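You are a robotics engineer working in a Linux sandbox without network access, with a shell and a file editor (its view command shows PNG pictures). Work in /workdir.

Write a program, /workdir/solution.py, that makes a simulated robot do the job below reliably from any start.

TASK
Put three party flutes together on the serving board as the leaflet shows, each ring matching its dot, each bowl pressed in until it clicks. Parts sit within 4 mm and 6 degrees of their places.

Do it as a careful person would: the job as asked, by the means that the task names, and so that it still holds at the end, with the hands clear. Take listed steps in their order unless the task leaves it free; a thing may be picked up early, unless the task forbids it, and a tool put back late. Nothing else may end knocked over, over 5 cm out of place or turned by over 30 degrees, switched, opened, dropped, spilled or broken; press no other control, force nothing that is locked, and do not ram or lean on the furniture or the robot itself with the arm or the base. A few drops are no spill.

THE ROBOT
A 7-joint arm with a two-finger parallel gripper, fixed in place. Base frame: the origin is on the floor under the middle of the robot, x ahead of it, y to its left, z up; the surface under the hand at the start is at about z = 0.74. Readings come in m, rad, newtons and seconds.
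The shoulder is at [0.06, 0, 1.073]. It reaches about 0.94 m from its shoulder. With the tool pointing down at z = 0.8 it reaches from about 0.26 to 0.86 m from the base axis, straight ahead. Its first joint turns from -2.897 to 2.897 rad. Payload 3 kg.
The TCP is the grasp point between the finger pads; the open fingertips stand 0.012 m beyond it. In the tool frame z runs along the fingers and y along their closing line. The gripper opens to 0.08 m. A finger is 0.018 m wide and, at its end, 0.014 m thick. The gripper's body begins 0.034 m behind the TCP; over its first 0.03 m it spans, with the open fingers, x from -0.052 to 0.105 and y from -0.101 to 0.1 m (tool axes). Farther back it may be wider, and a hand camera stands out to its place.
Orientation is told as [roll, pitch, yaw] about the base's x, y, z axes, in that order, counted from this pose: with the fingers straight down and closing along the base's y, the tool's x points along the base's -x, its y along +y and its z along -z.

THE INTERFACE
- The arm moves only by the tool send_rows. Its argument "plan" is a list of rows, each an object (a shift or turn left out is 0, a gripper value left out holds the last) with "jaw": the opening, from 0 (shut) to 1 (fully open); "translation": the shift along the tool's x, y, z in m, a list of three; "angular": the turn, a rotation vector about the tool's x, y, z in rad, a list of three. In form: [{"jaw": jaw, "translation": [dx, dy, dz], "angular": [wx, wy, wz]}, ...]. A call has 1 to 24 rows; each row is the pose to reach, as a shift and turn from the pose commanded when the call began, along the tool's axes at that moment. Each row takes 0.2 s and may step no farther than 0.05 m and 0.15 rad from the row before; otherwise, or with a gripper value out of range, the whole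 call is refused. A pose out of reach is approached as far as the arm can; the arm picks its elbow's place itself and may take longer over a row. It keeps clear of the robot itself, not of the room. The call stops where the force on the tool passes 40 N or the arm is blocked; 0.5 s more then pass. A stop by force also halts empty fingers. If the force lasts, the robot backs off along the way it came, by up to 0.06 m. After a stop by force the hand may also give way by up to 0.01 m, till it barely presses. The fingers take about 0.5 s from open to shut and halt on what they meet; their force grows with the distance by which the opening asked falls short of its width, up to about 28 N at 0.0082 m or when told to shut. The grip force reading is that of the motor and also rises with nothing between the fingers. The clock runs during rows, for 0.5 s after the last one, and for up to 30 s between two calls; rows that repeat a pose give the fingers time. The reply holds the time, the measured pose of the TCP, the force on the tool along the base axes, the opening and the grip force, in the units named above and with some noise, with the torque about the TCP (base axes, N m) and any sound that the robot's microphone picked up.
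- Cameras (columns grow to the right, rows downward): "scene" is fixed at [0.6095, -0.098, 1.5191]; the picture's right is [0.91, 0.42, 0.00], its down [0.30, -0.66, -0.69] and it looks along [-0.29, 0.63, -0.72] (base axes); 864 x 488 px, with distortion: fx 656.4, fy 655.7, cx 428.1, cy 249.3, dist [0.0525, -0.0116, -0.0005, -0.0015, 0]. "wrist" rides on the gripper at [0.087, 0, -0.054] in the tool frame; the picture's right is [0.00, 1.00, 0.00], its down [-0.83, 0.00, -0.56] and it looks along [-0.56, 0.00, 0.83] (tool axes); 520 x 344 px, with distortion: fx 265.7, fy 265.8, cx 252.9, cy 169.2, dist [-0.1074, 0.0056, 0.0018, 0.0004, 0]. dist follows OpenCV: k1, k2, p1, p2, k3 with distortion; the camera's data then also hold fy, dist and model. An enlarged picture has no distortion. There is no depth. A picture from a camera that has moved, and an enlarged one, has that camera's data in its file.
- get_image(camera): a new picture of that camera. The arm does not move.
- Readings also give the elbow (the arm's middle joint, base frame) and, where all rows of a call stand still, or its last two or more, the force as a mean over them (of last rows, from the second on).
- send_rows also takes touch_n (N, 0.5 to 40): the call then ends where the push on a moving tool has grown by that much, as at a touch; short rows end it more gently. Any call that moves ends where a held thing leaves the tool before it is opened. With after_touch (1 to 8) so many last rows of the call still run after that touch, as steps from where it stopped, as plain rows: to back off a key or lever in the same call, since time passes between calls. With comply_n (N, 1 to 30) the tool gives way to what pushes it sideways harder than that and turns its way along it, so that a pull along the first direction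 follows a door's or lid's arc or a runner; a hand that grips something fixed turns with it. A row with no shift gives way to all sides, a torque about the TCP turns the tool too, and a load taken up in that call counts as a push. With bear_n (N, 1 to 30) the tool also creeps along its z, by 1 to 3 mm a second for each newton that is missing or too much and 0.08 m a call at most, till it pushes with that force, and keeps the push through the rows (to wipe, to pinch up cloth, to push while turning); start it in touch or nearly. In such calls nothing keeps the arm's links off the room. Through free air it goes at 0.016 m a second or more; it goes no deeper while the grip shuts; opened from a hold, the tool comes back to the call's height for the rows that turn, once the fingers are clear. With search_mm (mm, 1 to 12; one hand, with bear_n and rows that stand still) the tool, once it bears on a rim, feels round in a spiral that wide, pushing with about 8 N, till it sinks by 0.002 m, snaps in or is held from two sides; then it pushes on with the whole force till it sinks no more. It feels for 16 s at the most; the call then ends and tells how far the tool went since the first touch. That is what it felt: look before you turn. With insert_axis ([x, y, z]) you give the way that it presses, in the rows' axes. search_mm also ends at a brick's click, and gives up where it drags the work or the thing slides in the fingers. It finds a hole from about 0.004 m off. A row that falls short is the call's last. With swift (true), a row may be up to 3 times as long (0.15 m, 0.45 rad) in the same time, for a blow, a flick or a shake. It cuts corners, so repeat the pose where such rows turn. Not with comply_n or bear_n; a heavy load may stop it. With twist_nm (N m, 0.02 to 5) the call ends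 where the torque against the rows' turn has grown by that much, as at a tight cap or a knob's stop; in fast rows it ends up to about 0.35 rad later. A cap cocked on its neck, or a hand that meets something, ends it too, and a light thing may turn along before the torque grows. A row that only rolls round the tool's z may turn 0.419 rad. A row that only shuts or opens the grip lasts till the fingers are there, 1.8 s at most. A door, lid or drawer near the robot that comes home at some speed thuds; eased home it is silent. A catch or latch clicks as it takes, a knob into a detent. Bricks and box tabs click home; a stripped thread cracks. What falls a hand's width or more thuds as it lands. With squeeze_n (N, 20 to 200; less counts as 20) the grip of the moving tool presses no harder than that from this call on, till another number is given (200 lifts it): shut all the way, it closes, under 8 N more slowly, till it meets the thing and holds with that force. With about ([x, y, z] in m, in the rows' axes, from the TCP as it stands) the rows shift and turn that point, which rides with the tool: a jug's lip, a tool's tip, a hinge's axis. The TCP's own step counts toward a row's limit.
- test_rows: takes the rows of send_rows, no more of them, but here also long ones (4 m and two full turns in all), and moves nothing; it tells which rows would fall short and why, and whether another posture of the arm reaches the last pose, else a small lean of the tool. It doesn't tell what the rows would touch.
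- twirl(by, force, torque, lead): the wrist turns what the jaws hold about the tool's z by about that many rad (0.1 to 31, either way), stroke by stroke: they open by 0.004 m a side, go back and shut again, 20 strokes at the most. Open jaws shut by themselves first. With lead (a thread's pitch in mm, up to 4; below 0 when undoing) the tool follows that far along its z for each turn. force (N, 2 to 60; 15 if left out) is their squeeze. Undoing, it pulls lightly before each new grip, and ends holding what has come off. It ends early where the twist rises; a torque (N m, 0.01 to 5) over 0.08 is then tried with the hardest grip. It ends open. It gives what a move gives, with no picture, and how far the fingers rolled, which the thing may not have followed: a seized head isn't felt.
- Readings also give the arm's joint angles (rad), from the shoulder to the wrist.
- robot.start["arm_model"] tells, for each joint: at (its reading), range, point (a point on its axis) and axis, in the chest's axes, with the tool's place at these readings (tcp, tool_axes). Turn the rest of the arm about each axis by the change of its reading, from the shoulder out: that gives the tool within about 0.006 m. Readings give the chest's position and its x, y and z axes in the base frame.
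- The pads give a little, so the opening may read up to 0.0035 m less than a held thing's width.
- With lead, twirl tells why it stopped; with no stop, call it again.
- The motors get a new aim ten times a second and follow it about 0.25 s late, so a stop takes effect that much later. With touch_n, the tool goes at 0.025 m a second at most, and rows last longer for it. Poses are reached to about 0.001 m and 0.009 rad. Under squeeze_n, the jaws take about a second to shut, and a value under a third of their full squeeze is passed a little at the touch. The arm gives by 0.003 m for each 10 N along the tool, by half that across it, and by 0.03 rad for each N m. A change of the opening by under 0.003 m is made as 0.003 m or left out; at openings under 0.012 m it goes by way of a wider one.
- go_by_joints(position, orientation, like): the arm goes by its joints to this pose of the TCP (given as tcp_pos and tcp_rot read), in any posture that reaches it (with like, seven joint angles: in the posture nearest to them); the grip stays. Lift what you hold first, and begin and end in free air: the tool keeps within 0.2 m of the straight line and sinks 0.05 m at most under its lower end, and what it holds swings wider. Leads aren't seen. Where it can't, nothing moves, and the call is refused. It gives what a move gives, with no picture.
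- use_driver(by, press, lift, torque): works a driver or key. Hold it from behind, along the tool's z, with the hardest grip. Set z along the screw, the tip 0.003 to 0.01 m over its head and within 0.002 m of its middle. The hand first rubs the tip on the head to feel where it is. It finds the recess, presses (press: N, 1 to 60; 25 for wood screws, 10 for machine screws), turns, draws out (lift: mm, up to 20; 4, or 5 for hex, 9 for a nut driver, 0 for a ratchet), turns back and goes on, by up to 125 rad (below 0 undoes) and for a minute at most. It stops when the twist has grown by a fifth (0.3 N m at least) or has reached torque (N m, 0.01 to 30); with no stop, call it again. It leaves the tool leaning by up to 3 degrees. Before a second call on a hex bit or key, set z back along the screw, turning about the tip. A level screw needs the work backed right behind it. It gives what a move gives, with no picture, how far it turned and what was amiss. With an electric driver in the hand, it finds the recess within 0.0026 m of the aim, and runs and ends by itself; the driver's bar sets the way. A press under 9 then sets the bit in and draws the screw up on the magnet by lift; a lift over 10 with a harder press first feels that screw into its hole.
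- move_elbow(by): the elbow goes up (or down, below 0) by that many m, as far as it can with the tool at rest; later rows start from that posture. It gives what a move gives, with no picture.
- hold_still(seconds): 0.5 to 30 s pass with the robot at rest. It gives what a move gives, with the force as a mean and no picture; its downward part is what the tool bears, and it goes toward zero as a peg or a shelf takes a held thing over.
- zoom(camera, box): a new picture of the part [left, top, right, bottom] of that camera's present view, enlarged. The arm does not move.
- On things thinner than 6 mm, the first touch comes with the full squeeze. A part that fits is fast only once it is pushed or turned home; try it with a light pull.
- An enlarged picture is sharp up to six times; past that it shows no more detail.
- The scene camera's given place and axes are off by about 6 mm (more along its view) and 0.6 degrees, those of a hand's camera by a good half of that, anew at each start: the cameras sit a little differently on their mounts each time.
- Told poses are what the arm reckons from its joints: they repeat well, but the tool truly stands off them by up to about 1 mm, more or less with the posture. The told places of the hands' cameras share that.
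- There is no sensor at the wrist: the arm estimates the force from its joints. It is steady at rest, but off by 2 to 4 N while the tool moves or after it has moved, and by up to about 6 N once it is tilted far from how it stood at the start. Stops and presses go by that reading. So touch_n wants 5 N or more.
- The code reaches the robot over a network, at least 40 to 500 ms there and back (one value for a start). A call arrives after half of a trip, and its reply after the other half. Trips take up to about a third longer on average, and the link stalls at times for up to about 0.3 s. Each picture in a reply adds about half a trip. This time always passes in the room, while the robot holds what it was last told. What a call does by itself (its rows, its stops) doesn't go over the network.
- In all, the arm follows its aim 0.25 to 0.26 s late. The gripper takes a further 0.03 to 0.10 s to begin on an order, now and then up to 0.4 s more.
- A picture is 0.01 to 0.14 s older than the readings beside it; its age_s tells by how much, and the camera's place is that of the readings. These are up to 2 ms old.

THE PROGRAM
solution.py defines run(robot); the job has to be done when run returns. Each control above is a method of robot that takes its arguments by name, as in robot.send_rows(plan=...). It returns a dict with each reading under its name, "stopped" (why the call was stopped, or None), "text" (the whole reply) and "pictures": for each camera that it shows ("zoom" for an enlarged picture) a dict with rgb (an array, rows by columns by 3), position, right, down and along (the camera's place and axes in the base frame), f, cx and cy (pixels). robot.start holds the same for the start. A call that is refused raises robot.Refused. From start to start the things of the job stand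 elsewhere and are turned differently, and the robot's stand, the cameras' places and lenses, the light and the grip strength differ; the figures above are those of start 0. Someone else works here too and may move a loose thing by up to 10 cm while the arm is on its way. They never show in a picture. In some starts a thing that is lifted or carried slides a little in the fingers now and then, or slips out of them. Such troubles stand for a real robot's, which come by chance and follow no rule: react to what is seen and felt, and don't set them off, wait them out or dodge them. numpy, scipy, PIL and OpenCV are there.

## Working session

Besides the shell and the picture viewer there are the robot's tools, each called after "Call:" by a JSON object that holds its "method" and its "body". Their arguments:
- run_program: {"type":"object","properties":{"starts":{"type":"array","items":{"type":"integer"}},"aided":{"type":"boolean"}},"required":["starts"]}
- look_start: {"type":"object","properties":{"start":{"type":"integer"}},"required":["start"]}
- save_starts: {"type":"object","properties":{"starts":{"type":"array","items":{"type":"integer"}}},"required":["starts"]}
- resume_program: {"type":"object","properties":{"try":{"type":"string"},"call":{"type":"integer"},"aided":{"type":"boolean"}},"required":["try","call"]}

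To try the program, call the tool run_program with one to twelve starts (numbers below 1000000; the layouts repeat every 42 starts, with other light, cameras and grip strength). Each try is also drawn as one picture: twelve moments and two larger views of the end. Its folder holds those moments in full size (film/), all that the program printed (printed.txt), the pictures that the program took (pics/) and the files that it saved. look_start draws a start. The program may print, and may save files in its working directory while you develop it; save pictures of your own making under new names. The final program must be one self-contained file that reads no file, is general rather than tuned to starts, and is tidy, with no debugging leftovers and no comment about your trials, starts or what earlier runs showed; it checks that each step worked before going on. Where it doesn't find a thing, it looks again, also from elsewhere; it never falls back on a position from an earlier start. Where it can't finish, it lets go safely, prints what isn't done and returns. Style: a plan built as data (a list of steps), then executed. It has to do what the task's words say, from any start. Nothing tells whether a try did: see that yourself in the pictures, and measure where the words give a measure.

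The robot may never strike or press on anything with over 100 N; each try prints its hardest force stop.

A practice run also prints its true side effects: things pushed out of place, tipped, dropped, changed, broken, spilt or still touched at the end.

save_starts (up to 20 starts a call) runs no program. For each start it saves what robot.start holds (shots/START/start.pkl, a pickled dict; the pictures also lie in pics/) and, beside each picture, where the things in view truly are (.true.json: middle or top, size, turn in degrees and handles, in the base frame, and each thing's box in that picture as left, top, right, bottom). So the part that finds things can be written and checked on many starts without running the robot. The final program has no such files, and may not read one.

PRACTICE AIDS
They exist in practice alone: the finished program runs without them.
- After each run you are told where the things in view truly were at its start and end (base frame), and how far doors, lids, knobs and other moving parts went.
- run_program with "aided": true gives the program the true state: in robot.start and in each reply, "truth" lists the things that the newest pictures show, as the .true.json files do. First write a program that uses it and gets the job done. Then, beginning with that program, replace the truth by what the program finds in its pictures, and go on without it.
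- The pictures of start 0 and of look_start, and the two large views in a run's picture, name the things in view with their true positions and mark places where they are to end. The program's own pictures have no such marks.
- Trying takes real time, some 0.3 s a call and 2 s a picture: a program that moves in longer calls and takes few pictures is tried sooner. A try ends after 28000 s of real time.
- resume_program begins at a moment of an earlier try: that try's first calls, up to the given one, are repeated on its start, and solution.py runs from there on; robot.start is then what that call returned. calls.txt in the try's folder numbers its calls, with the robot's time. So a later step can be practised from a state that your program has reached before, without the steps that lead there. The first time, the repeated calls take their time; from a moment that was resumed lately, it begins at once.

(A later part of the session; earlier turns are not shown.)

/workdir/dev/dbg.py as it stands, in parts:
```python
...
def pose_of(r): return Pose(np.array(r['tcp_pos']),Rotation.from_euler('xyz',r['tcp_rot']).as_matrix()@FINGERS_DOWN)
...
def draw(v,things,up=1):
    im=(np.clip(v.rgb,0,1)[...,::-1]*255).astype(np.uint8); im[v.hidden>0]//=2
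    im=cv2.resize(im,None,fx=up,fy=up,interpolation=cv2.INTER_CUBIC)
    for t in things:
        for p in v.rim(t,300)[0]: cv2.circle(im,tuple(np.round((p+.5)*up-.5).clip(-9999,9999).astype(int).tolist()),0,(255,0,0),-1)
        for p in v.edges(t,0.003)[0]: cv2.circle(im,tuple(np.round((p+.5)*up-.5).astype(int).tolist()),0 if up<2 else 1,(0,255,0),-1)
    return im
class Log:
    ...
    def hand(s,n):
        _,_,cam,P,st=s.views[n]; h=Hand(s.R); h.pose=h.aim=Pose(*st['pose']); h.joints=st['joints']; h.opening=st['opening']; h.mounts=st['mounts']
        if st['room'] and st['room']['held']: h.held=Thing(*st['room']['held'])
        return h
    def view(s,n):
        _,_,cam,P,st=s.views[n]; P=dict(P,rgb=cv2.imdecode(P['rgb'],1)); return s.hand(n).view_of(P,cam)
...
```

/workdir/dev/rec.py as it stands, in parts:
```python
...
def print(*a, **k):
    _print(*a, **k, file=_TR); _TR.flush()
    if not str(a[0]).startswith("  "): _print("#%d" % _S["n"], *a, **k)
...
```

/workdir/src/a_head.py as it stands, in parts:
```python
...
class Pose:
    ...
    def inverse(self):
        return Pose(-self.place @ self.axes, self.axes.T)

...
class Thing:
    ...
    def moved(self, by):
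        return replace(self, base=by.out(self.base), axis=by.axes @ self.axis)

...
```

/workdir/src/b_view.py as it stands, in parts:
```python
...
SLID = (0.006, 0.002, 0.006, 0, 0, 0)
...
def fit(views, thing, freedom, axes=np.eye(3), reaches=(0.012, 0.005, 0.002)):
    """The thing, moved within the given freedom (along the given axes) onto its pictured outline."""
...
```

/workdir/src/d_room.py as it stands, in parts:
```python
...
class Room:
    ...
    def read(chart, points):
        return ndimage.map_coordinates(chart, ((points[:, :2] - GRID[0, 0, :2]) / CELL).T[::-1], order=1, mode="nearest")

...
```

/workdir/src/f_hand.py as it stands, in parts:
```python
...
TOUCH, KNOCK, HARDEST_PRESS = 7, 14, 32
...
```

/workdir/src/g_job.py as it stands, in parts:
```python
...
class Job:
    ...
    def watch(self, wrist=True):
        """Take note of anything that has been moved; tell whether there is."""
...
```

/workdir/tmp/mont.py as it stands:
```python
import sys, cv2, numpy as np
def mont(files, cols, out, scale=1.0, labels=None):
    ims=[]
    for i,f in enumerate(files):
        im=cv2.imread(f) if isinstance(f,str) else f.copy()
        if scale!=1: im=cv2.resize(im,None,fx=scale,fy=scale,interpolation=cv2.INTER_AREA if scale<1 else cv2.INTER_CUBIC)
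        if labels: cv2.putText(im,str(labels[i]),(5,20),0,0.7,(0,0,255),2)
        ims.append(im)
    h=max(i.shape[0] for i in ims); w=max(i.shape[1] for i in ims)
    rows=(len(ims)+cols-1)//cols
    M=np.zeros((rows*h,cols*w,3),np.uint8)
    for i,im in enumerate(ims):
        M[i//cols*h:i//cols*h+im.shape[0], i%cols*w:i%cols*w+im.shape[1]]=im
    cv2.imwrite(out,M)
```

Call:
{"method": "run_program", "body": {"starts": [30,7,16,33,2,27]}}

```text
start 30: the program ran to its end; ended at 913 s after 582 calls; force stops 0; side effects: none; picture: runs/014_start30/film.png
truly, at the start (base frame, m): serving board middle [0.456, 0.055, 0.749], turned 115.0 degrees; flute foot middle [0.536, 0.348, 0.756], turned -120.0 degrees; red marker ring middle [0.654, -0.003, 0.745], turned -87.0 degrees; flute foot middle [0.687, 0.344, 0.756], turned 98.0 degrees; teal marker ring middle [0.546, -0.21, 0.745], turned -66.0 degrees; flute foot middle [0.701, 0.219, 0.756], turned 76.0 degrees; purple marker ring middle [0.713, -0.126, 0.745], turned 77.0 degrees; flute bowl middle [0.648, -0.061, 0.816], turned -84.0 degrees; flute bowl middle [0.569, -0.289, 0.816], turned -56.0 degrees; flute bowl middle [0.731, -0.066, 0.816], turned -94.0 degrees
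truly, at the end (base frame, m): serving board middle [0.456, 0.055, 0.749], turned 115.0 degrees; flute foot middle [0.483, -0.03, 0.768], turned -171.0 degrees; red marker ring middle [0.482, -0.03, 0.765], turned -164.0 degrees; flute foot middle [0.41, 0.129, 0.768], turned 34.0 degrees; teal marker ring middle [0.447, 0.049, 0.765], turned 113.0 degrees; flute foot middle [0.447, 0.05, 0.768], turned 67.0 degrees; purple marker ring middle [0.41, 0.129, 0.765], turned 143.0 degrees; flute bowl middle [0.447, 0.05, 0.848], turned 59.0 degrees; flute bowl middle [0.483, -0.03, 0.848], turned 102.0 degrees; flute bowl middle [0.815, 0.345, 0.764], turned 20.0 degrees
#80 put the foot at the purple dot: the foot left the fingers
#119 put the ring at the red dot: the ring left the fingers
#303 put the bowl at the teal dot: there is no place to put the bowl down
#425 put the bowl at the purple dot: the bowl left the fingers
#470 put the bowl at the purple dot: the bowl was not seen in its place
#511 put the bowl at the purple dot: the bowl was not seen in its place
#581 put the bowl at the purple dot: the bowl cannot be got at
#581 put the bowl at the purple dot: the bowl cannot be got at
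#581 put the bowl at the purple dot: the bowl cannot be got at
#581 put the bowl at the purple dot: the bowl cannot be got at
#581 put the bowl at the purple dot: the bowl cannot be got at
#582 Not done: put the bowl at the purple dot; press the bowl at the purple dot till it clicks
#582 END calls=582 clock=912 cpu=58

start 7: the program ran to its end; ended at 547 s after 322 calls; force stops 0; side effects: none; picture: runs/014_start7/film.png
truly, at the start (base frame, m): serving board middle [0.381, 0.433, 0.749], turned 92.0 degrees; flute foot middle [0.139, 0.601, 0.756], turned -36.0 degrees; red marker ring middle [0.545, 0.58, 0.745], turned 45.0 degrees; flute foot middle [0.248, 0.706, 0.756], turned 108.0 degrees; teal marker ring middle [0.666, 0.485, 0.745], turned -46.0 degrees; flute foot middle [0.418, 0.676, 0.756], turned 47.0 degrees; purple marker ring middle [0.343, 0.764, 0.745], turned -30.0 degrees; flute bowl middle [0.553, 0.314, 0.816], turned -32.0 degrees; flute bowl middle [0.723, 0.34, 0.816], turned -53.0 degrees; flute bowl middle [0.615, 0.516, 0.816], turned -50.0 degrees
truly, at the end (base frame, m): serving board middle [0.381, 0.433, 0.749], turned 92.0 degrees; flute foot middle [0.367, 0.521, 0.768], turned -63.0 degrees; red marker ring middle [0.375, 0.345, 0.765], turned 68.0 degrees; flute foot middle [0.37, 0.434, 0.768], turned 25.0 degrees; teal marker ring middle [0.369, 0.433, 0.765], turned 7.0 degrees; flute foot middle [0.375, 0.346, 0.768], turned 23.0 degrees; purple marker ring middle [0.368, 0.522, 0.765], turned -47.0 degrees; flute bowl middle [0.375, 0.346, 0.848], turned 136.0 degrees; flute bowl middle [0.37, 0.434, 0.848], turned 150.0 degrees; flute bowl middle [0.367, 0.521, 0.848], turned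 -134.0 degrees
#155 put the ring at the teal dot: a bowl had to be moved to get at the ring
#322 The three flutes are put together.
#322 END calls=322 clock=547 cpu=24

start 16: the program ran to its end; ended at 517 s after 301 calls; force stops 0; side effects: none; picture: runs/014_start16/film.png
truly, at the start (base frame, m): serving board middle [0.58, 0.131, 0.749], turned 101.0 degrees; flute foot middle [0.473, 0.44, 0.756], turned -171.0 degrees; red marker ring middle [0.506, 0.314, 0.745], turned -173.0 degrees; flute foot middle [0.687, 0.455, 0.756], turned -112.0 degrees; teal marker ring middle [0.725, 0.237, 0.745], turned 110.0 degrees; flute foot middle [0.615, 0.343, 0.756], turned 40.0 degrees; purple marker ring middle [0.613, -0.059, 0.745], turned 50.0 degrees; flute bowl middle [0.429, 0.028, 0.816], turned -69.0 degrees; flute bowl middle [0.511, -0.104, 0.816], turned -69.0 degrees; flute bowl middle [0.69, -0.085, 0.816], turned -61.0 degrees; flute leaflet middle [0.918, 0.126, 0.873], turned -93.0 degrees
truly, at the end (base frame, m): serving board middle [0.58, 0.131, 0.749], turned 101.0 degrees; flute foot middle [0.553, 0.217, 0.768], turned 158.0 degrees; red marker ring middle [0.586, 0.044, 0.765], turned 179.0 degrees; flute foot middle [0.586, 0.044, 0.768], turned -112.0 degrees; teal marker ring middle [0.569, 0.131, 0.765], turned 81.0 degrees; flute foot middle [0.57, 0.13, 0.768], turned 55.0 degrees; purple marker ring middle [0.553, 0.217, 0.765], turned 43.0 degrees; flute bowl middle [0.57, 0.13, 0.848], turned 18.0 degrees; flute bowl middle [0.553, 0.217, 0.848], turned 129.0 degrees; flute bowl middle [0.586, 0.044, 0.848], turned 114.0 degrees; flute leaflet middle [0.918, 0.126, 0.873], turned -93.0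 degrees; e-shaped letter middle [0.64, -0.374, 0.794], turned -90.0 degrees
#42 put the foot at the purple dot: the foot is not as it was seen
#192 put the bowl at the purple dot: the arm did not reach its posture
#195 put the bowl at the purple dot: the arm did not reach its posture
#301 The three flutes are put together.
#301 END calls=301 clock=516 cpu=28

start 33: the program ran to its end; ended at 1450 s after 791 calls; force stops 0; side effects: flute ring0 on the floor; picture: runs/014_start33/film.png
truly, at the start (base frame, m): serving board middle [0.602, 0.104, 0.749], turned 93.0 degrees; flute foot middle [0.72, 0.251, 0.756], turned 109.0 degrees; red marker ring middle [0.817, -0.161, 0.745], turned -125.0 degrees; flute foot middle [0.766, 0.37, 0.756], turned 29.0 degrees; teal marker ring middle [0.679, 0.325, 0.745], turned 148.0 degrees; flute foot middle [0.849, 0.175, 0.756], turned 15.0 degrees; purple marker ring middle [0.825, 0.012, 0.745], turned -28.0 degrees; flute bowl middle [0.604, -0.088, 0.816], turned -82.0 degrees; flute bowl middle [0.672, -0.167, 0.816], turned -105.0 degrees; flute bowl middle [0.797, -0.081, 0.816], turned -114.0 degrees
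truly, at the end (base frame, m): serving board middle [0.602, 0.104, 0.749], turned 93.0 degrees; flute foot middle [0.587, 0.191, 0.768], turned 101.0 degrees; flute foot middle [0.592, 0.105, 0.768], turned 59.0 degrees; teal marker ring middle [0.592, 0.104, 0.765], turned 125.0 degrees; flute foot middle [0.597, 0.017, 0.768], turned -30.0 degrees; purple marker ring middle [0.586, 0.191, 0.765], turned 2.0 degrees; flute bowl middle [0.592, 0.105, 0.848], turned 141.0 degrees; flute bowl middle [0.587, 0.191, 0.848], turned -152.0 degrees; flute bowl middle [0.797, -0.081, 0.816], turned -114.0 degrees
#168 put the ring at the red dot: the ring left the fingers
#243 put the ring at the red dot: no red ring was found
#321 put the ring at the red dot: no red ring was found
#405 put the ring at the red dot: no red ring was found
#472 put the ring at the red dot: no red ring was found
#551 put the ring at the red dot: no red ring was found
#627 put the ring at the red dot: no red ring was found
#709 put the ring at the red dot: no red ring was found
#767 put the bowl at the teal dot: a posture was refused (it found no way there; nothing moved)
#791 Not done: put the ring at the red dot; put the bowl at the red dot; press the bowl at the red dot till it clicks
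#791 END calls=791 clock=1450 cpu=67

start 2: the program ran to its end; ended at 583 s after 376 calls; force stops 0; side effects: none; picture: runs/014_start2/film.png
truly, at the start (base frame, m): 
truly, at the end (base frame, m): serving board middle [0.337, 0.406, 0.749], turned 68.0 degrees; flute foot middle [0.327, 0.409, 0.768], turned 134.0 degrees; red marker ring middle [0.295, 0.328, 0.765], turned 147.0 degrees; flute foot middle [0.296, 0.328, 0.768], turned -119.0 degrees; teal marker ring middle [0.327, 0.409, 0.765], turned -26.0 degrees; flute foot middle [0.359, 0.492, 0.768], turned 29.0 degrees; purple marker ring middle [0.358, 0.492, 0.765], turned 173.0 degrees; flute bowl middle [0.327, 0.409, 0.848], turned -36.0 degrees; flute bowl middle [0.359, 0.492, 0.848], turned -95.0 degrees; flute bowl middle [0.296, 0.328, 0.848], turned 80.0 degrees
#298 put the bowl at the teal dot: something has been moved
#338 put the bowl at the red dot: the bowl is not where it was seen
#376 The three flutes are put together.
#376 END calls=376 clock=582 cpu=23

start 27: the program ran to its end; ended at 849 s after 547 calls; force stops 0; side effects: none; picture: runs/014_start27/film.png
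truly, at the start (base frame, m): serving board middle [0.381, 0.521, 0.749], turned -46.0 degrees; flute foot middle [0.269, 0.453, 0.756], turned 134.0 degrees; red marker ring middle [0.753, 0.326, 0.745], turned -45.0 degrees; flute foot middle [0.235, 0.806, 0.756], turned 45.0 degrees; teal marker ring middle [0.135, 0.518, 0.745], turned -117.0 degrees; flute foot middle [0.444, 0.622, 0.756], turned -10.0 degrees; purple marker ring middle [0.378, 0.663, 0.745], turned -52.0 degrees; flute bowl middle [0.367, 0.358, 0.816], turned -18.0 degrees; flute bowl middle [0.5, 0.319, 0.816], turned -48.0 degrees; flute bowl middle [0.564, 0.366, 0.816], turned -71.0 degrees
truly, at the end (base frame, m): serving board middle [0.381, 0.521, 0.749], turned -46.0 degrees; flute bowl middle [0.327, 0.592, 0.848], turned -119.0 degrees; flute bowl middle [0.449, 0.464, 0.848], turned -113.0 degrees; flute bowl middle [0.389, 0.527, 0.848], turned -78.0 degrees; flute leaflet middle [0.672, 0.676, 0.873], turned -31.0 degrees
#121 put the foot at the purple dot: the foot was not seen in its place
#140 put the ring at the red dot: the ring left the fingers
#243 put the bowl at the red dot: the bowl did not go into its place
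#285 put the bowl at the red dot: the bowl did not go into its place
#356 put the bowl at the teal dot: the bowl did not go into its place
#401 put the bowl at the teal dot: the bowl did not go into its place
#473 put the bowl at the purple dot: the bowl did not go into its place
#509 put the bowl at the purple dot: the bowl did not go into its place
#547 The three flutes are put together.
#547 END calls=547 clock=848 cpu=39
```

```bash
cd /workdir && cat > tmp/c.py <<'EOF'
# calls of a run between two numbers
exec(open('/workdir/dev/dbg.py').read())
L=Log(sys.argv[1])
for rng in sys.argv[2:]:
    a,b=map(int,rng.split('-'))
    for n in range(a,b+1):
        if n not in L.calls: continue
        _,_,name,kw,r=L.calls[n]
        if 'tcp_pos' in r: print(n,name[:6],{k:v for k,v in kw.items() if k=='touch_n'} or '','t=%.1f'%r['clock'],r['tcp_pos'],'z',pose_of(r).axes[:,2].round(2),'w',r['grip_width'],r['gripper_force'],'F',r['ft_force'],(r['stopped'] or '')[:70],r.get('heard') or '')
        else: print(n,name,kw)
    print()
EOF
cat > tmp/tr.sh <<'EOF'
#!/bin/bash
# trace lines of a run between two call numbers
awk -v a=$2 -v b=$3 '{ if (match($1,/^#[0-9]+(-[0-9]+)?/)) { split(substr($1,2),p,"-"); n=(p[2]=="")?p[1]:p[2] } if (n+0>=a && n+0<=b) print }' /workdir/runs/$1/trace.txt | grep -v "watch() -> False" | sed 's/stopped in row/row/; s/the force on the tool changed by as much as was asked.*got/TOUCH/; s/^ *//' | cut -c1-${4:-190}
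EOF
chmod +x tmp/tr.sh
python3 tmp/c.py 014_start30 77-80 116-119 420-425; python3 tmp/c.py 014_start33 163-169;  python3 tmp/c.py 014_start27 136-141
```

```text
77 send_r {'touch_n': 14} t=116.7 [0.6859, 0.3434, 0.7638] z [ 0.  0. -1.] w 0.04 0.1 F [-1.1, 0.3, 1.4]  
78 send_r {'touch_n': 14} t=117.6 [0.6864, 0.3446, 0.7637] z [ 0.  0. -1.] w 0.04 0.1 F [-0.6, -0.6, 0.4]  
79 send_r  t=118.7 [0.6864, 0.3447, 0.7648] z [-0. -0. -1.] w 0.0157 42.2 F [-0.5, -1.7, 0.6]  
80 send_r  t=120.3 [0.6874, 0.3441, 0.8116] z [ 0. -0. -1.] w 0.0 32.7 F [-0.5, -0.1, -0.5] stopped in row 2: the held thing left the tool; the commanded pose is  

116 send_r {'touch_n': 14} t=174.9 [0.6539, -0.0026, 0.7556] z [ 0.   -0.43 -0.9 ] w 0.0496 0.0 F [-1.1, -0.1, 1.3]  
117 send_r  t=176.0 [0.6539, -0.0027, 0.7556] z [ 0.   -0.43 -0.9 ] w 0.0299 41.9 F [-1.1, 0.0, 1.4]  
118 send_r  t=178.7 [0.6531, -0.0042, 0.9459] z [ 0.   -0.43 -0.9 ] w 0.0299 42.3 F [-1.4, -1.3, 0.1]  
119 send_r  t=179.8 [0.6429, -0.0115, 0.947] z [-0.04 -0.39 -0.92] w 0.0 31.4 F [-0.3, 1.5, 1.8] stopped in row 3: the held thing left the tool; the commanded pose is  thud

420 get_image {'camera': 'wrist'}
421 send_r {'touch_n': 14} t=602.2 [0.7302, -0.0662, 0.7969] z [ 0.61  0.79 -0.  ] w 0.0795 0.1 F [1.3, 1.6, -1.1]  
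422 send_r {'touch_n': 14} t=603.1 [0.7307, -0.0651, 0.7958] z [ 0.61  0.8  -0.  ] w 0.0795 0.1 F [1.8, 1.7, -0.7]  
423 send_r  t=604.9 [0.7307, -0.0652, 0.7958] z [ 0.61  0.8  -0.  ] w 0.0435 40.8 F [1.8, 1.7, -0.8]  
424 send_r  t=608.5 [0.7301, -0.0666, 0.9844] z [ 0.61  0.8  -0.  ] w 0.0041 0.1 F [2.9, 2.0, -0.9] stopped in row 5: the held thing left the tool; the commanded pose is  thud, thud
425 send_r  t=609.6 [0.7302, -0.0667, 0.9845] z [ 0.61  0.79 -0.  ] w 0.0 32.7 F [3.0, 2.0, -0.9]  

163 send_r {'touch_n': 14} t=254.9 [0.602, 0.01, 0.8075] z [-0.15  0.2  -0.97] w 0.0299 34.2 F [0.2, -2.0, -0.5]  
164 send_r {'touch_n': 7} t=256.9 [0.6022, 0.0098, 0.7991] z [-0.15  0.2  -0.97] w 0.0299 33.8 F [2.7, -0.1, 0.3] stopped in row 6: the force on the tool changed by as much as was aske 
165 send_r  t=258.0 [0.6016, 0.0099, 0.8142] z [-0.15  0.2  -0.97] w 0.0299 33.8 F [-0.3, -0.2, -1.0]  
166 send_r  t=260.4 [0.601, 0.0085, 0.9502] z [-0.15  0.2  -0.97] w 0.0299 34.4 F [0.5, -0.3, -0.5]  
167 send_r  t=266.1 [0.5947, 0.0023, 0.9563] z [-0.03 -0.06 -1.  ] w 0.0299 33.9 F [-1.2, -1.1, -1.0]  
168 send_r  t=269.8 [0.5918, 0.012, 0.953] z [ 0.08 -0.16 -0.98] w 0.0 18.0 F [2.5, 0.7, -1.0] stopped in row 16: the held thing left the tool; the commanded pose is thud
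169 send_r  t=273.1 [0.537, 0.0106, 1.0945] z [-0.32 -0.01 -0.95] w 0.0796 0.0 F [-0.6, 1.2, 0.3]  thud, thud

136 send_r {'touch_n': 14} t=186.5 [0.7542, 0.3254, 0.7545] z [ 0. -0. -1.] w 0.0496 0.2 F [1.1, 1.4, 0.7]  
137 send_r {'touch_n': 14} t=187.4 [0.7537, 0.3265, 0.7534] z [ 0. -0. -1.] w 0.0496 0.0 F [0.1, -0.3, 0.2]  
138 send_r  t=188.9 [0.7538, 0.3264, 0.7535] z [ 0. -0. -1.] w 0.0294 31.3 F [0.2, -0.3, 0.3]  
139 send_r  t=190.7 [0.7525, 0.3253, 0.875] z [ 0. -0. -1.] w 0.0294 31.2 F [0.3, -0.6, -0.8]  
140 send_r  t=194.2 [0.4645, 0.558, 0.8743] z [ 0.01 -0.01 -1.  ] w 0.0 22.0 F [0.8, -0.9, 0.5] stopped in row 15: the held thing left the tool; the commanded pose is 
141 send_r  t=195.3 [0.4643, 0.5567, 0.9419] z [ 0.   -0.01 -1.  ] w 0.0 22.9 F [0.3, -0.7, -1.2]  
```

```bash
cd /workdir && tmp/tr.sh 014_start27 215 320
```

```text
#209-219 t=306 cpu=0.8 pick([3 bowl]) -> True w=0.0432 q=[ 0.92  0.73  0.34  2.42 -1.98  1.76 -0.11]
#219-219 t=306 cpu=0.7 plan([48]) -> Route(joints=False n=58 z=[0. 1. 0.]) 
#226-228 t=325 cpu=0.1 check_grip() -> None bowl/pink@[-0.0603 -0.0007  0.0055]^[ 1. -0. -0.]
#228-228 t=325 cpu=0.2 plan([48]) -> None 
#219-228 t=325 cpu=1.1 carry(bowl/pink@[0.3277 0.5909 0.9238]^[-0. -0. -1.], 0.0160) -> False q=[ 0.27  0.7   0.73  2.17  2.35  0.97 -3.19]
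#228-228 t=325 cpu=0.5 plan([48]) -> Route(joints=False n=46 z=[-0.61  0.79  0.  ]) 
#234-236 t=341 cpu=0.1 check_grip() -> None bowl/pink@[-0.0586 -0.      0.0013]^[ 1. -0. -0.]
#228-240 t=346 cpu=0.7 carry(bowl/pink@[0.08   0.59   0.7398]^[0. 0. 1.], 0.0060) -> True q=[ 0.23  1.29  1.    2.12  1.62  0.63 -0.07]
#240-241 t=347 cpu=0.0 lower(bowl/pink@[0.08   0.59   0.7398]^[0. 0. 1.], 0.0020) -> -0.0017 [-0.2 -0.4  2. ]
#228-243 t=350 cpu=0.7 put_aside() -> None 
#209-243 t=350 fit_part(bowl, red) RAISED
put the bowl at the red dot: the bowl did not go into its place
#243-243 t=350 cpu=0.1 plan([100]) -> Route(joints=False n=23 z=[-0.19 -0.26 -0.95]) 
#247-247 t=358 cpu=0.0 sits(view, ('bowl', 'red')) -> False 
#247-247 t=358 cpu=0.0 sits(view, ('bowl', 'teal')) -> False 
#247-247 t=358 cpu=0.0 sits(view, ('bowl', 'purple')) -> False 
#247-247 t=358 cpu=0.0 sits(view, ('ring', 'red')) -> True 
#247-247 t=358 cpu=0.0 sits(view, ('ring', 'teal')) -> True 
#247-247 t=358 cpu=0.0 sits(view, ('ring', 'purple')) -> True 
#247-247 t=358 cpu=0.0 sits(view, ('foot', 'red')) -> True 
#247-247 t=358 cpu=0.0 sits(view, ('foot', 'teal')) -> True 
#247-247 t=358 cpu=0.0 sits(view, ('foot', 'purple')) -> True 
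#243-247 t=358 cpu=0.5 inspect_board() -> None board [0.3815 0.5206 0.7578] -46.04 ('red', 'teal', 'purple')
#247-247 t=358 cpu=0.4 plan([144], 0.0800) -> Route(joints=False n=21 z=[ 0.79  0.61 -0.  ]) 
#247-256 t=375 cpu=0.8 pick([3 bowl]) -> True w=0.0432 q=[ 1.29  0.93  0.56  2.11 -2.25  1.83 -0.41]
#256-256 t=375 cpu=0.6 plan([48]) -> Route(joints=True n=8 z=[0. 1. 0.]) 
#268-270 t=393 cpu=0.1 check_grip() -> None bowl/pink@[-0.0611 -0.0004  0.01  ]^[ 1. -0. -0.]
#270-270 t=393 cpu=0.2 plan([48]) -> None 
#256-270 t=393 cpu=0.9 carry(bowl/pink@[0.3279 0.5912 0.9238]^[-0. -0. -1.], 0.0160) -> False q=[ 0.7   0.55  0.3   2.2   2.46  1.15 -3.01]
#270-270 t=393 cpu=0.5 plan([48]) -> Route(joints=False n=42 z=[-0.61  0.79  0.  ]) 
#276-278 t=409 cpu=0.1 check_grip() -> None bowl/pink@[-0.0594 -0.      0.0047]^[ 1.  0. -0.]
#270-282 t=413 cpu=0.7 carry(bowl/pink@[0.08   0.59   0.7398]^[0. 0. 1.], 0.0060) -> True q=[0.57 0.93 0.66 2.14 1.87 1.03 0.01]
#282-283 t=415 cpu=0.0 lower(bowl/pink@[0.08   0.59   0.7398]^[0. 0. 1.], 0.0020) -> -0.0011 [-0.8 -0.3 -0.6]
#270-285 t=417 cpu=0.7 put_aside() -> None 
#247-285 t=417 fit_part(bowl, red) RAISED
put the bowl at the red dot: the bowl did not go into its place
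#285-285 t=417 cpu=0.1 plan([100]) -> Route(joints=False n=24 z=[-0.19 -0.26 -0.95]) 
#289-289 t=426 cpu=0.0 sits(view, ('bowl', 'red')) -> False 
#289-289 t=426 cpu=0.0 sits(view, ('bowl', 'teal')) -> False 
#289-289 t=426 cpu=0.0 sits(view, ('bowl', 'purple')) -> False 
#289-289 t=426 cpu=0.0 sits(view, ('ring', 'red')) -> True 
#289-289 t=426 cpu=0.0 sits(view, ('ring', 'teal')) -> True 
#289-289 t=426 cpu=0.0 sits(view, ('ring', 'purple')) -> True 
#289-289 t=426 cpu=0.0 sits(view, ('foot', 'red')) -> True 
#289-289 t=426 cpu=0.0 sits(view, ('foot', 'teal')) -> True 
#289-289 t=426 cpu=0.0 sits(view, ('foot', 'purple')) -> True 
#285-289 t=426 cpu=0.5 inspect_board() -> None board [0.3812 0.5205 0.7578] -46.04 ('red', 'teal', 'purple')
#289-289 t=426 cpu=0.4 plan([144], 0.0800) -> Route(joints=False n=24 z=[ 0.79  0.61 -0.  ]) 
#289-298 t=444 cpu=0.8 pick([3 bowl]) -> True w=0.0432 q=[ 1.4   0.88  0.44  2.09 -2.17  1.74 -0.36]
#298-298 t=444 cpu=0.6 plan([48]) -> Route(joints=False n=37 z=[0.71 0.71 0.  ]) 
#304-306 t=457 cpu=0.1 check_grip() -> None bowl/pink@[-0.0584 -0.001   0.0025]^[ 1. -0. -0.]
#298-308 t=460 cpu=0.8 carry(bowl/pink@[0.3276 0.5911 0.9238]^[-0. -0. -1.], 0.0160) -> True q=[ 1.42  0.57 -0.13  2.21 -2.59  1.22 -3.27]
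#309 stop=row 6: TOUCH heard=None F=[0.4, -1.3, 1.4]
#308-309 t=462 cpu=0.0 lower(bowl/pink@[0.3276 0.5911 0.9238]^[-0. -0. -1.], 0.0010) -> 0.0028 [ 0.4 -1.3  1.4]
#315 stop=None heard=snap F=[0.0, -1.1, 18.9]
#309-316 t=468 cpu=0.0 press(0.0048) -> True [0.4 0.1 2.7]
#319-319 t=470 cpu=0.0 sits(view, ('bowl', 'red')) -> True 
#289-319 t=470 cpu=1.8 fit_part(bowl, red) -> None 
#319-319 t=470 cpu=0.4 plan([96], 0.0800) -> Route(joints=False n=63 z=[ 0.26  0.97 -0.  ]) 
```

```bash
cd /workdir && cat > tmp/t5.py <<'EOF'
exec(open('dev/dbg.py').read())
L=Log('014_start27'); ims=[]
for n in (227,269,277):
    v=L.view(n); z=L.view(n+1); h=L.hand(n); load=h.load
    print(h.held.base, fit([v],load,SLID,h.pose.axes).moved(h.pose.inverse()).base, fit([z],load,SLID,h.pose.axes).moved(h.pose.inverse()).base)
    ims+=[cv2.resize(draw(v,[load],2),(900,630),interpolation=cv2.INTER_AREA),cv2.resize(draw(z,[load],1),(900,630))]
mont(ims,2,'tmp/m1.png')
EOF
python3 tmp/t5.py
```

```text
[-0.0572  0.      0.0017] [-0.0601 -0.0007  0.0055] [-0.0586 -0.0006  0.0038]
[-0.0569  0.      0.0022] [-0.0608 -0.0005  0.0101] [-0.0598 -0.0004  0.0091]
[-0.0611 -0.0004  0.01  ] [-0.0598 -0.      0.0065] [-0.0593 -0.0001  0.0051]
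```

View /workdir/tmp/m1.png

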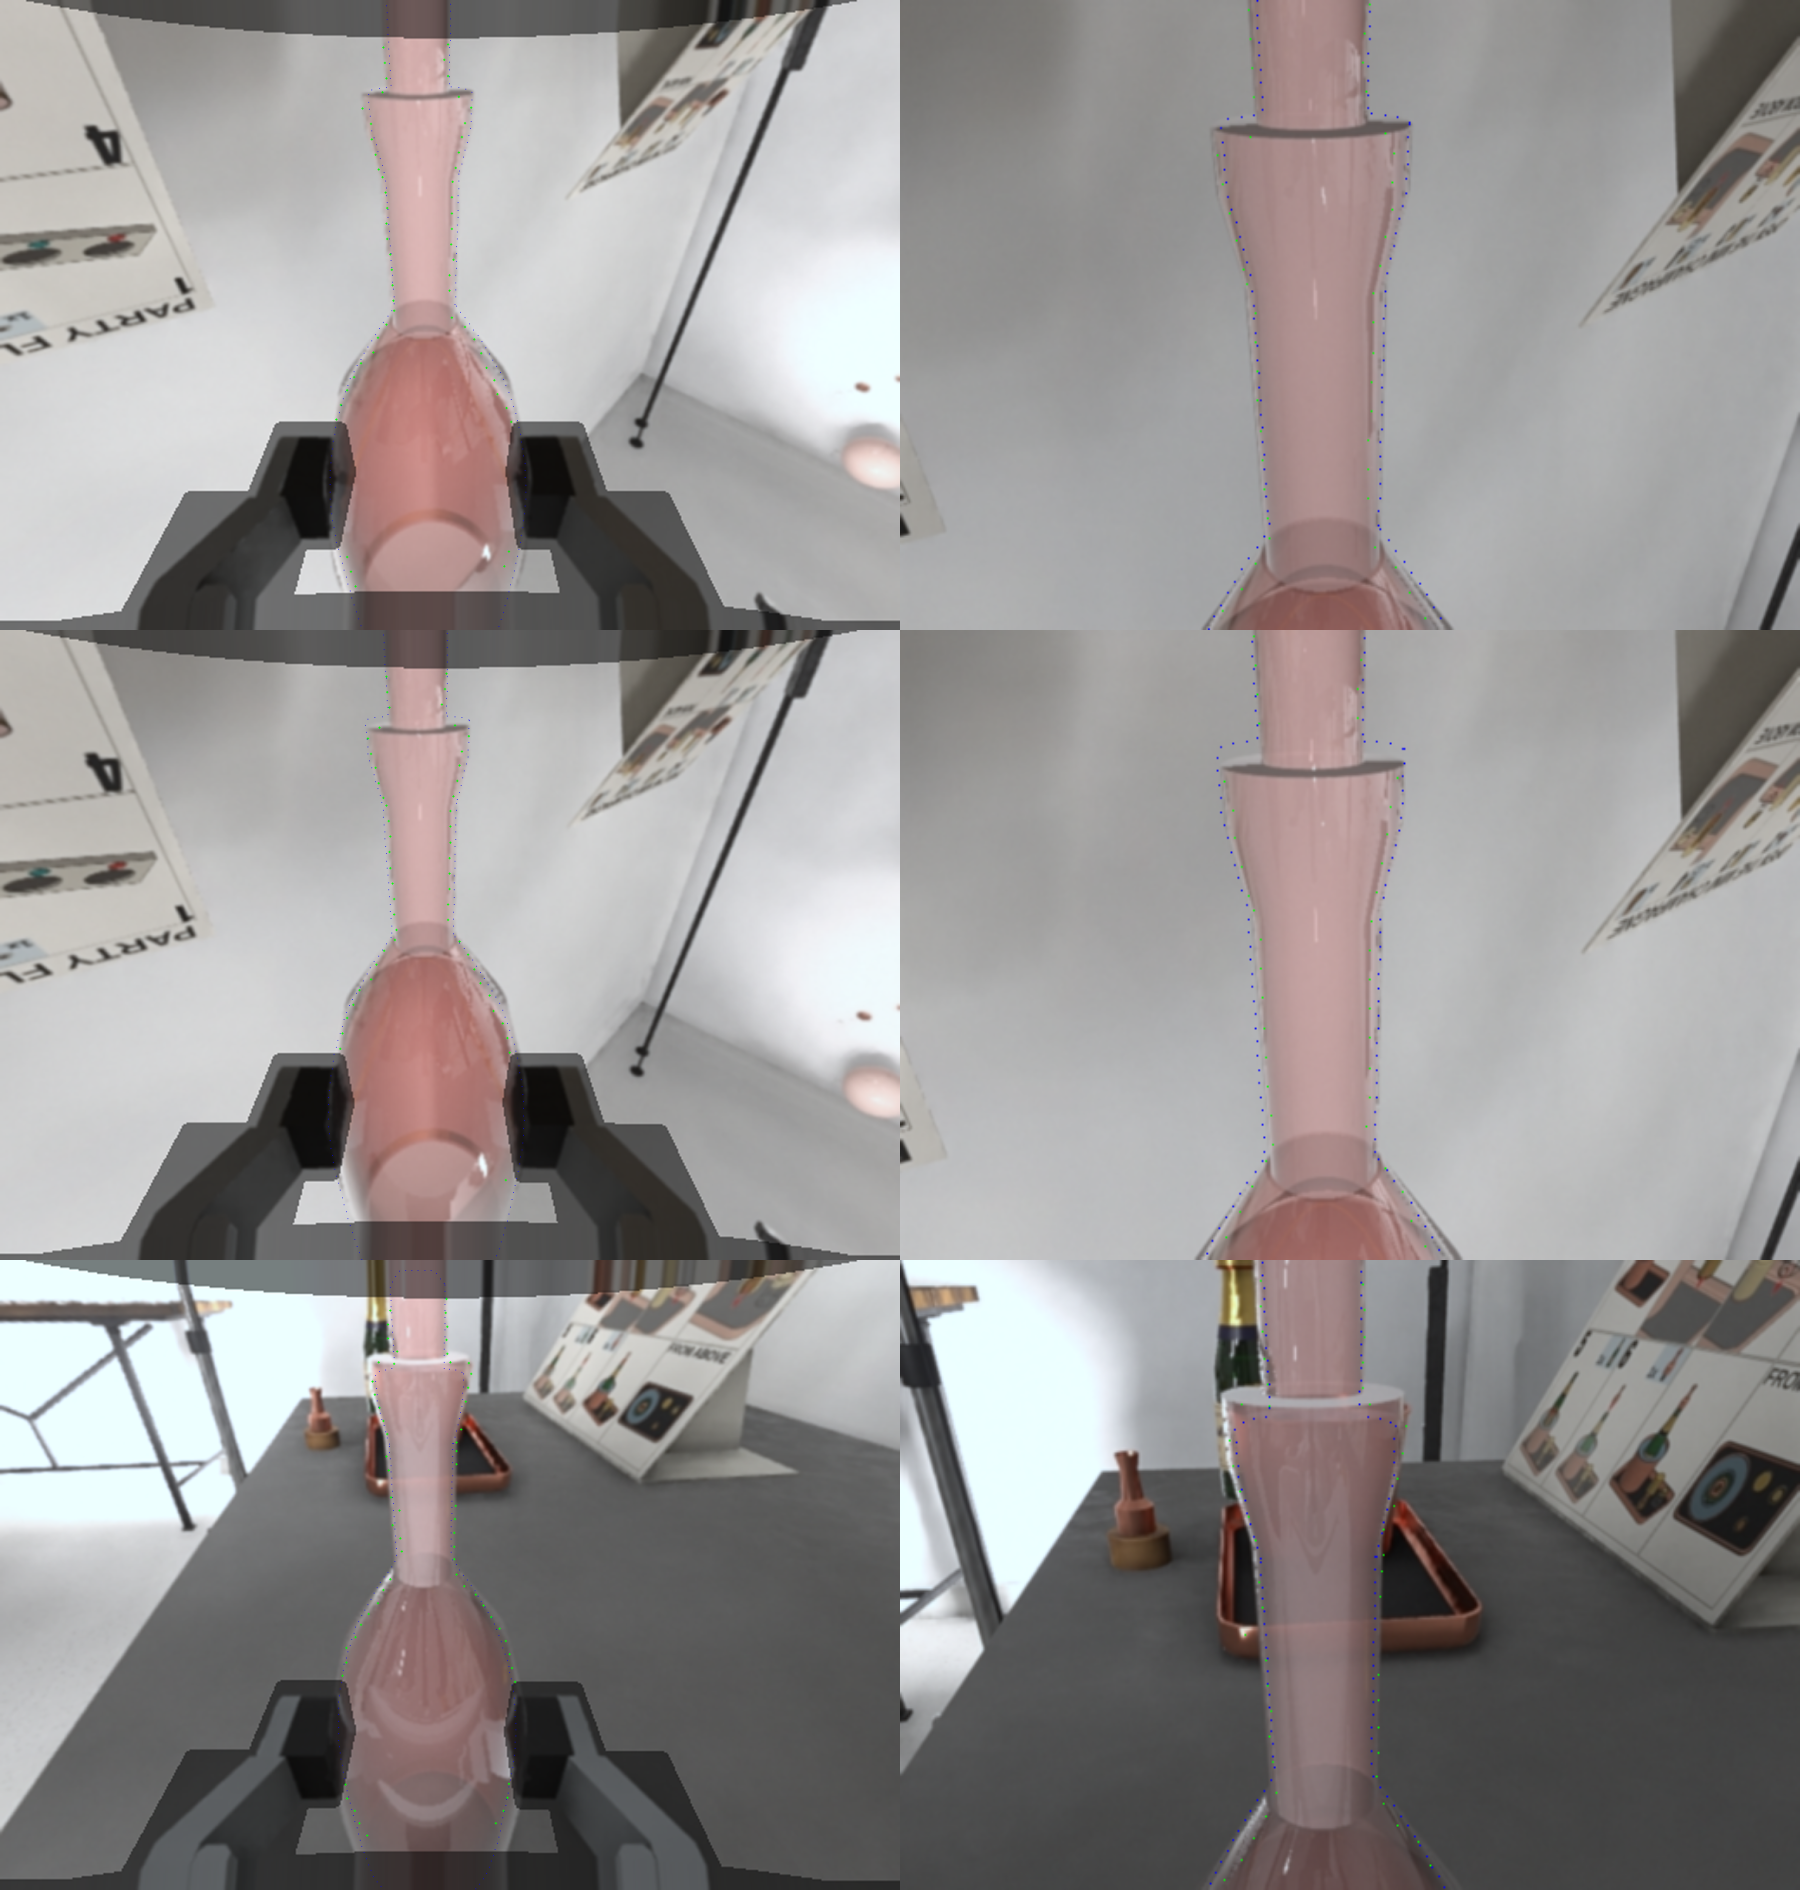

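```bash
cd /workdir && tmp/tr.sh 014_start30 280 320 170| grep -v "sits(view"; echo; tmp/tr.sh 014_start30 425 515 170 | grep -v "sits(view" | grep -v "plan(\[100"; python3 tmp/c.py 014_start16 189-196; tmp/tr.sh 014_start33 150 166
```

```text
#279-281 t=420 cpu=0.1 check_grip() -> None bowl/pink@[-0.0578  0.      0.0032]^[ 1. -0. -0.]
#272-285 t=425 cpu=1.7 carry(bowl/pink@[0.4461 0.0507 0.9231]^[-0. -0. -1.], 0.0160) -> True q=[ 0.35  0.68  0.18  1.98 -0.77  2.01 -3.38]
#286 stop=row 3: TOUCH heard=None F=[-2.1, 0.7, 3.6]
#285-286 t=426 cpu=0.0 lower(bowl/pink@[0.4461 0.0507 0.9231]^[-0. -0. -1.], 0.0010) -> 0.0146 [-2.1  0.7  3.6]
#287-287 t=427 cpu=0.4 plan([48]) -> Route(joints=False n=2 z=[-0.38 -0.92  0.  ]) 
#292-294 t=432 cpu=0.1 check_grip() -> None bowl/pink@[-0.059  -0.0002  0.0026]^[ 1. -0. -0.]
#294-294 t=432 cpu=0.2 plan([48]) -> None 
#287-294 t=432 cpu=0.8 carry(bowl/pink@[0.4461 0.0507 0.9231]^[-0. -0. -1.], 0.0160) -> False q=[ 0.34  0.65  0.19  2.   -0.77  2.02 -3.39]
#294-294 t=432 cpu=1.2 plan([48]) -> Route(joints=False n=59 z=[ 0.61  0.79 -0.  ]) 
#301-303 t=456 cpu=0.6 check_grip() -> None bowl/pink@[-0.0593 -0.0001 -0.0073]^[ 0.995 -0.     0.096]
#303-303 t=456 cpu=0.2 plan([48]) -> None 
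#294-303 t=456 cpu=2.1 carry(bowl/pink@[ 0.56   -0.22    0.7391]^[0. 0. 1.], 0.0060) -> False q=[-0.36  0.91 -0.49  1.94  1.69  1.94  0.37]
#303-303 t=456 cpu=0.2 plan([48]) -> None 
#303-303 t=456 cpu=0.2 carry(bowl/pink@[ 0.56   -0.22    0.7471]^[0. 0. 1.], 0.0060) -> False q=[-0.36  0.91 -0.49  1.94  1.69  1.94  0.37]
#303-303 t=456 cpu=0.1 plan([48]) -> None 
#303-303 t=456 cpu=0.1 carry(bowl/pink@[0.47   0.35   0.7391]^[0. 0. 1.], 0.0060) -> False q=[-0.36  0.91 -0.49  1.94  1.69  1.94  0.37]
#303-303 t=456 cpu=0.1 plan([48]) -> None 
#303-303 t=456 cpu=0.1 carry(bowl/pink@[0.47   0.35   0.7471]^[0. 0. 1.], 0.0060) -> False q=[-0.36  0.91 -0.49  1.94  1.69  1.94  0.37]
#303-303 t=456 cpu=0.1 plan([48]) -> None 
#303-303 t=456 cpu=0.1 carry(bowl/pink@[0.53   0.32   0.7391]^[0. 0. 1.], 0.0060) -> False q=[-0.36  0.91 -0.49  1.94  1.69  1.94  0.37]
#303-303 t=456 cpu=0.1 plan([48]) -> None 
#303-303 t=456 cpu=0.1 carry(bowl/pink@[0.53   0.32   0.7471]^[0. 0. 1.], 0.0060) -> False q=[-0.36  0.91 -0.49  1.94  1.69  1.94  0.37]
#303-303 t=456 cpu=0.1 plan([48]) -> None 
#303-303 t=456 cpu=0.1 carry(bowl/pink@[ 0.53   -0.25    0.7391]^[0. 0. 1.], 0.0060) -> False q=[-0.36  0.91 -0.49  1.94  1.69  1.94  0.37]
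#303-303 t=456 cpu=0.1 plan([48]) -> None 
#303-303 t=456 cpu=0.2 carry(bowl/pink@[ 0.53   -0.25    0.7471]^[0. 0. 1.], 0.0060) -> False q=[-0.36  0.91 -0.49  1.94  1.69  1.94  0.37]
#294-303 t=456 put_aside() RAISED
#258-303 t=456 fit_part(bowl, teal) RAISED
put the bowl at the teal dot: there is no place to put the bowl down
#303-303 t=456 cpu=1.6 plan([48]) -> Route(joints=True n=8 z=[-0.38 -0.92 -0.1 ]) 
#315-317 t=480 cpu=0.1 check_grip() -> None bowl/pink@[-0.0599 -0.0003 -0.0072]^[ 0.995 -0.     0.096]
#303-318 t=482 cpu=1.8 carry(bowl/pink@[0.4461 0.0507 0.9231]^[-0. -0. -1.], 0.0160) -> True q=[ 0.02  0.7   0.51  2.02 -0.86  2.04 -3.28]
#319 stop=row 3: TOUCH heard=None F=[-4.9, 0.4, 3.5]
#318-319 t=483 cpu=0.0 lower(bowl/pink@[0.4461 0.0507 0.9231]^[-0. -0. -1.], 0.0010) -> 0.0148 [-4.9  0.4  3.5]
#320-320 t=484 cpu=0.5 plan([48]) -> Route(joints=False n=1 z=[-0.38 -0.92 -0.1 ]) 

#423-425 t=610 carry(bowl/pink@[0.409  0.1305 0.9231]^[-0. -0. -1.], 0.0160) RAISED
#412-425 t=610 fit_part(bowl, purple) RAISED
put the bowl at the purple dot: the bowl left the fingers
#428-434 t=628 cpu=1.4 examine(('bowl', 'pink'), [ 0.6305 -0.1066  0.7591]) -> None 
#434-440 t=644 cpu=1.4 examine(('bowl', 'pink'), [ 0.6229 -0.1522  0.7591]) -> bowl/pink@[ 0.6393 -0.0634  0.7543]^[-0.209 -0.964  0.164] 
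#425-440 t=644 cpu=3.1 search([('bowl', 'pink')]) -> None 
bowl/pink@[ 0.6393 -0.0634  0.7543]^[-0.209 -0.964  0.164]
#440-440 t=644 cpu=0.3 plan([48], 0.0800) -> Route(joints=False n=35 z=[-0.22 -0.12 -0.97]) 
#440-452 t=665 cpu=0.5 pick([1 bowl]) -> True w=0.0435 q=[-0.38  0.69  0.19  1.9  -0.29  0.77 -1.4 ]
#452-452 t=665 cpu=1.1 plan([48]) -> Route(joints=False n=28 z=[ 0.5  -0.87  0.  ]) 
#458-460 t=680 cpu=0.6 check_grip() -> None bowl/pink@[-0.0495 -0.0015 -0.0145]^[ 1.  0. -0.]
#452-464 t=686 cpu=1.8 carry(bowl/pink@[0.409  0.1305 0.9231]^[-0. -0. -1.], 0.0160) -> True q=[ 0.18  0.54  0.69  2.47 -1.37  1.95 -3.3 ]
#464-465 t=688 cpu=0.0 lower(bowl/pink@[0.409  0.1305 0.9231]^[-0. -0. -1.], 0.0010) -> -0.0012 [-3.7 -0.5  0.7]
#465-467 t=690 cpu=0.0 press(0.0008) -> False [-3.9 -0.8  0.5]
#425-470 t=692 fit_part(bowl, purple) RAISED
put the bowl at the purple dot: the bowl was not seen in its place
#470-475 t=706 cpu=0.8 inspect_board() -> None board [0.4557 0.055  0.7571] 114.93 ('red', 'teal', 'purple')
#478-484 t=722 cpu=1.3 examine(('bowl', 'pink'), [0.5061 0.2551 0.7591]) -> bowl/pink@[0.5395 0.2918 0.7594]^[-0.664 -0.747  0.035] 
#475-484 t=722 cpu=1.5 search([('bowl', 'pink')]) -> None 
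bowl/pink@[0.5395 0.2918 0.7594]^[-0.664 -0.747  0.035]
#484-484 t=722 cpu=0.2 plan([48], 0.0800) -> Route(joints=False n=18 z=[-0.06  0.01 -1.  ]) 
#484-493 t=738 cpu=0.6 pick([1 bowl]) -> True w=0.0429 q=[ 0.29  0.5   0.19  2.3  -0.16  0.42 -0.25]
#493-493 t=738 cpu=1.0 plan([48]) -> Route(joints=False n=40 z=[ 0.5  -0.87  0.  ]) 
#499-501 t=752 cpu=0.6 check_grip() -> None bowl/pink@[-0.053  -0.0017 -0.0149]^[ 1.  0. -0.]
#493-505 t=758 cpu=1.7 carry(bowl/pink@[0.4091 0.1303 0.9231]^[-0. -0. -1.], 0.0160) -> True q=[ 0.38  0.48  0.48  2.48 -1.32  1.84 -3.31]
#505-506 t=760 cpu=0.0 lower(bowl/pink@[0.4091 0.1303 0.9231]^[-0. -0. -1.], 0.0010) -> -0.0009 [-0.9 -0.2  3. ]
#506-508 t=762 cpu=0.0 press(0.0011) -> False [-1.6  0.1  3.3]
#475-511 t=764 fit_part(bowl, purple) RAISED
put the bowl at the purple dot: the bowl was not seen in its place
189 go_by_  t=312.4 [0.4262, -0.0366, 0.991] z [-0.19  0.92 -0.33] w 0.0429 33.1 F [1.0, -0.6, 0.3]  
190 go_by_  t=314.2 [0.3549, -0.0493, 0.9869] z [-0.68  0.5  -0.53] w 0.0429 33.4 F [2.7, -0.7, 1.4]  
191 go_by_  t=316.5 [0.3515, -0.0976, 0.9877] z [-0.81 -0.16 -0.57] w 0.0429 33.1 F [1.7, 1.4, -1.8]  
192 send_r  t=317.8 [0.3514, -0.0977, 0.9877] z [-0.81 -0.16 -0.57] w 0.0429 33.1 F [1.6, 1.3, -1.7]  
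193 go_by_  t=320.8 [0.4139, -0.1114, 1.005] z [-0.53 -0.7  -0.48] w 0.0429 32.9 F [0.8, 0.4, -1.3]  
194 go_by_  t=323.6 [0.5007, -0.0652, 1.0194] z [ 0.03 -0.95 -0.3 ] w 0.0429 33.0 F [1.3, 1.2, -1.0]  
195 send_r  t=324.8 [0.5005, -0.0653, 1.0194] z [ 0.03 -0.95 -0.3 ] w 0.0429 33.4 F [1.2, 1.2, -1.0]  
196 send_r  t=331.5 [0.5676, 0.1474, 1.0242] z [ 0.91 -0.4  -0.06] w 0.0429 33.0 F [2.5, 0.1, 0.3]  

#141-154 t=242 cpu=1.0 pick([1 ring]) -> True w=0.0299 q=[-0.11  1.15 -0.22  1.11  0.58  0.89 -1.61]
#154-154 t=242 cpu=0.3 plan([48]) -> Route(joints=False n=12 z=[-0.15  0.2  -0.97]) 
#158-159 t=250 cpu=0.0 check_grip() -> None ring/red@[-0.004   0.0006  0.0215]^[-0.247 -0.    -0.969]
#154-163 t=255 cpu=0.4 carry(ring/red@[0.5958 0.0163 0.7603]^[0. 0. 1.], 0.0280) -> True q=[ 0.1   0.5  -0.12  2.1   0.39  0.74 -2.54]
#164 stop=row 6: TOUCH heard=None F=[2.7, -0.1, 0.3]
#163-164 t=257 cpu=0.0 lower(ring/red@[0.5958 0.0163 0.7603]^[0. 0. 1.], 0.0000) -> 0.0190 [ 2.7 -0.1  0.3]
#165-165 t=258 cpu=0.8 plan([48]) -> Route(joints=False n=49 z=[ 0.15 -0.2  -0.97]) 
```

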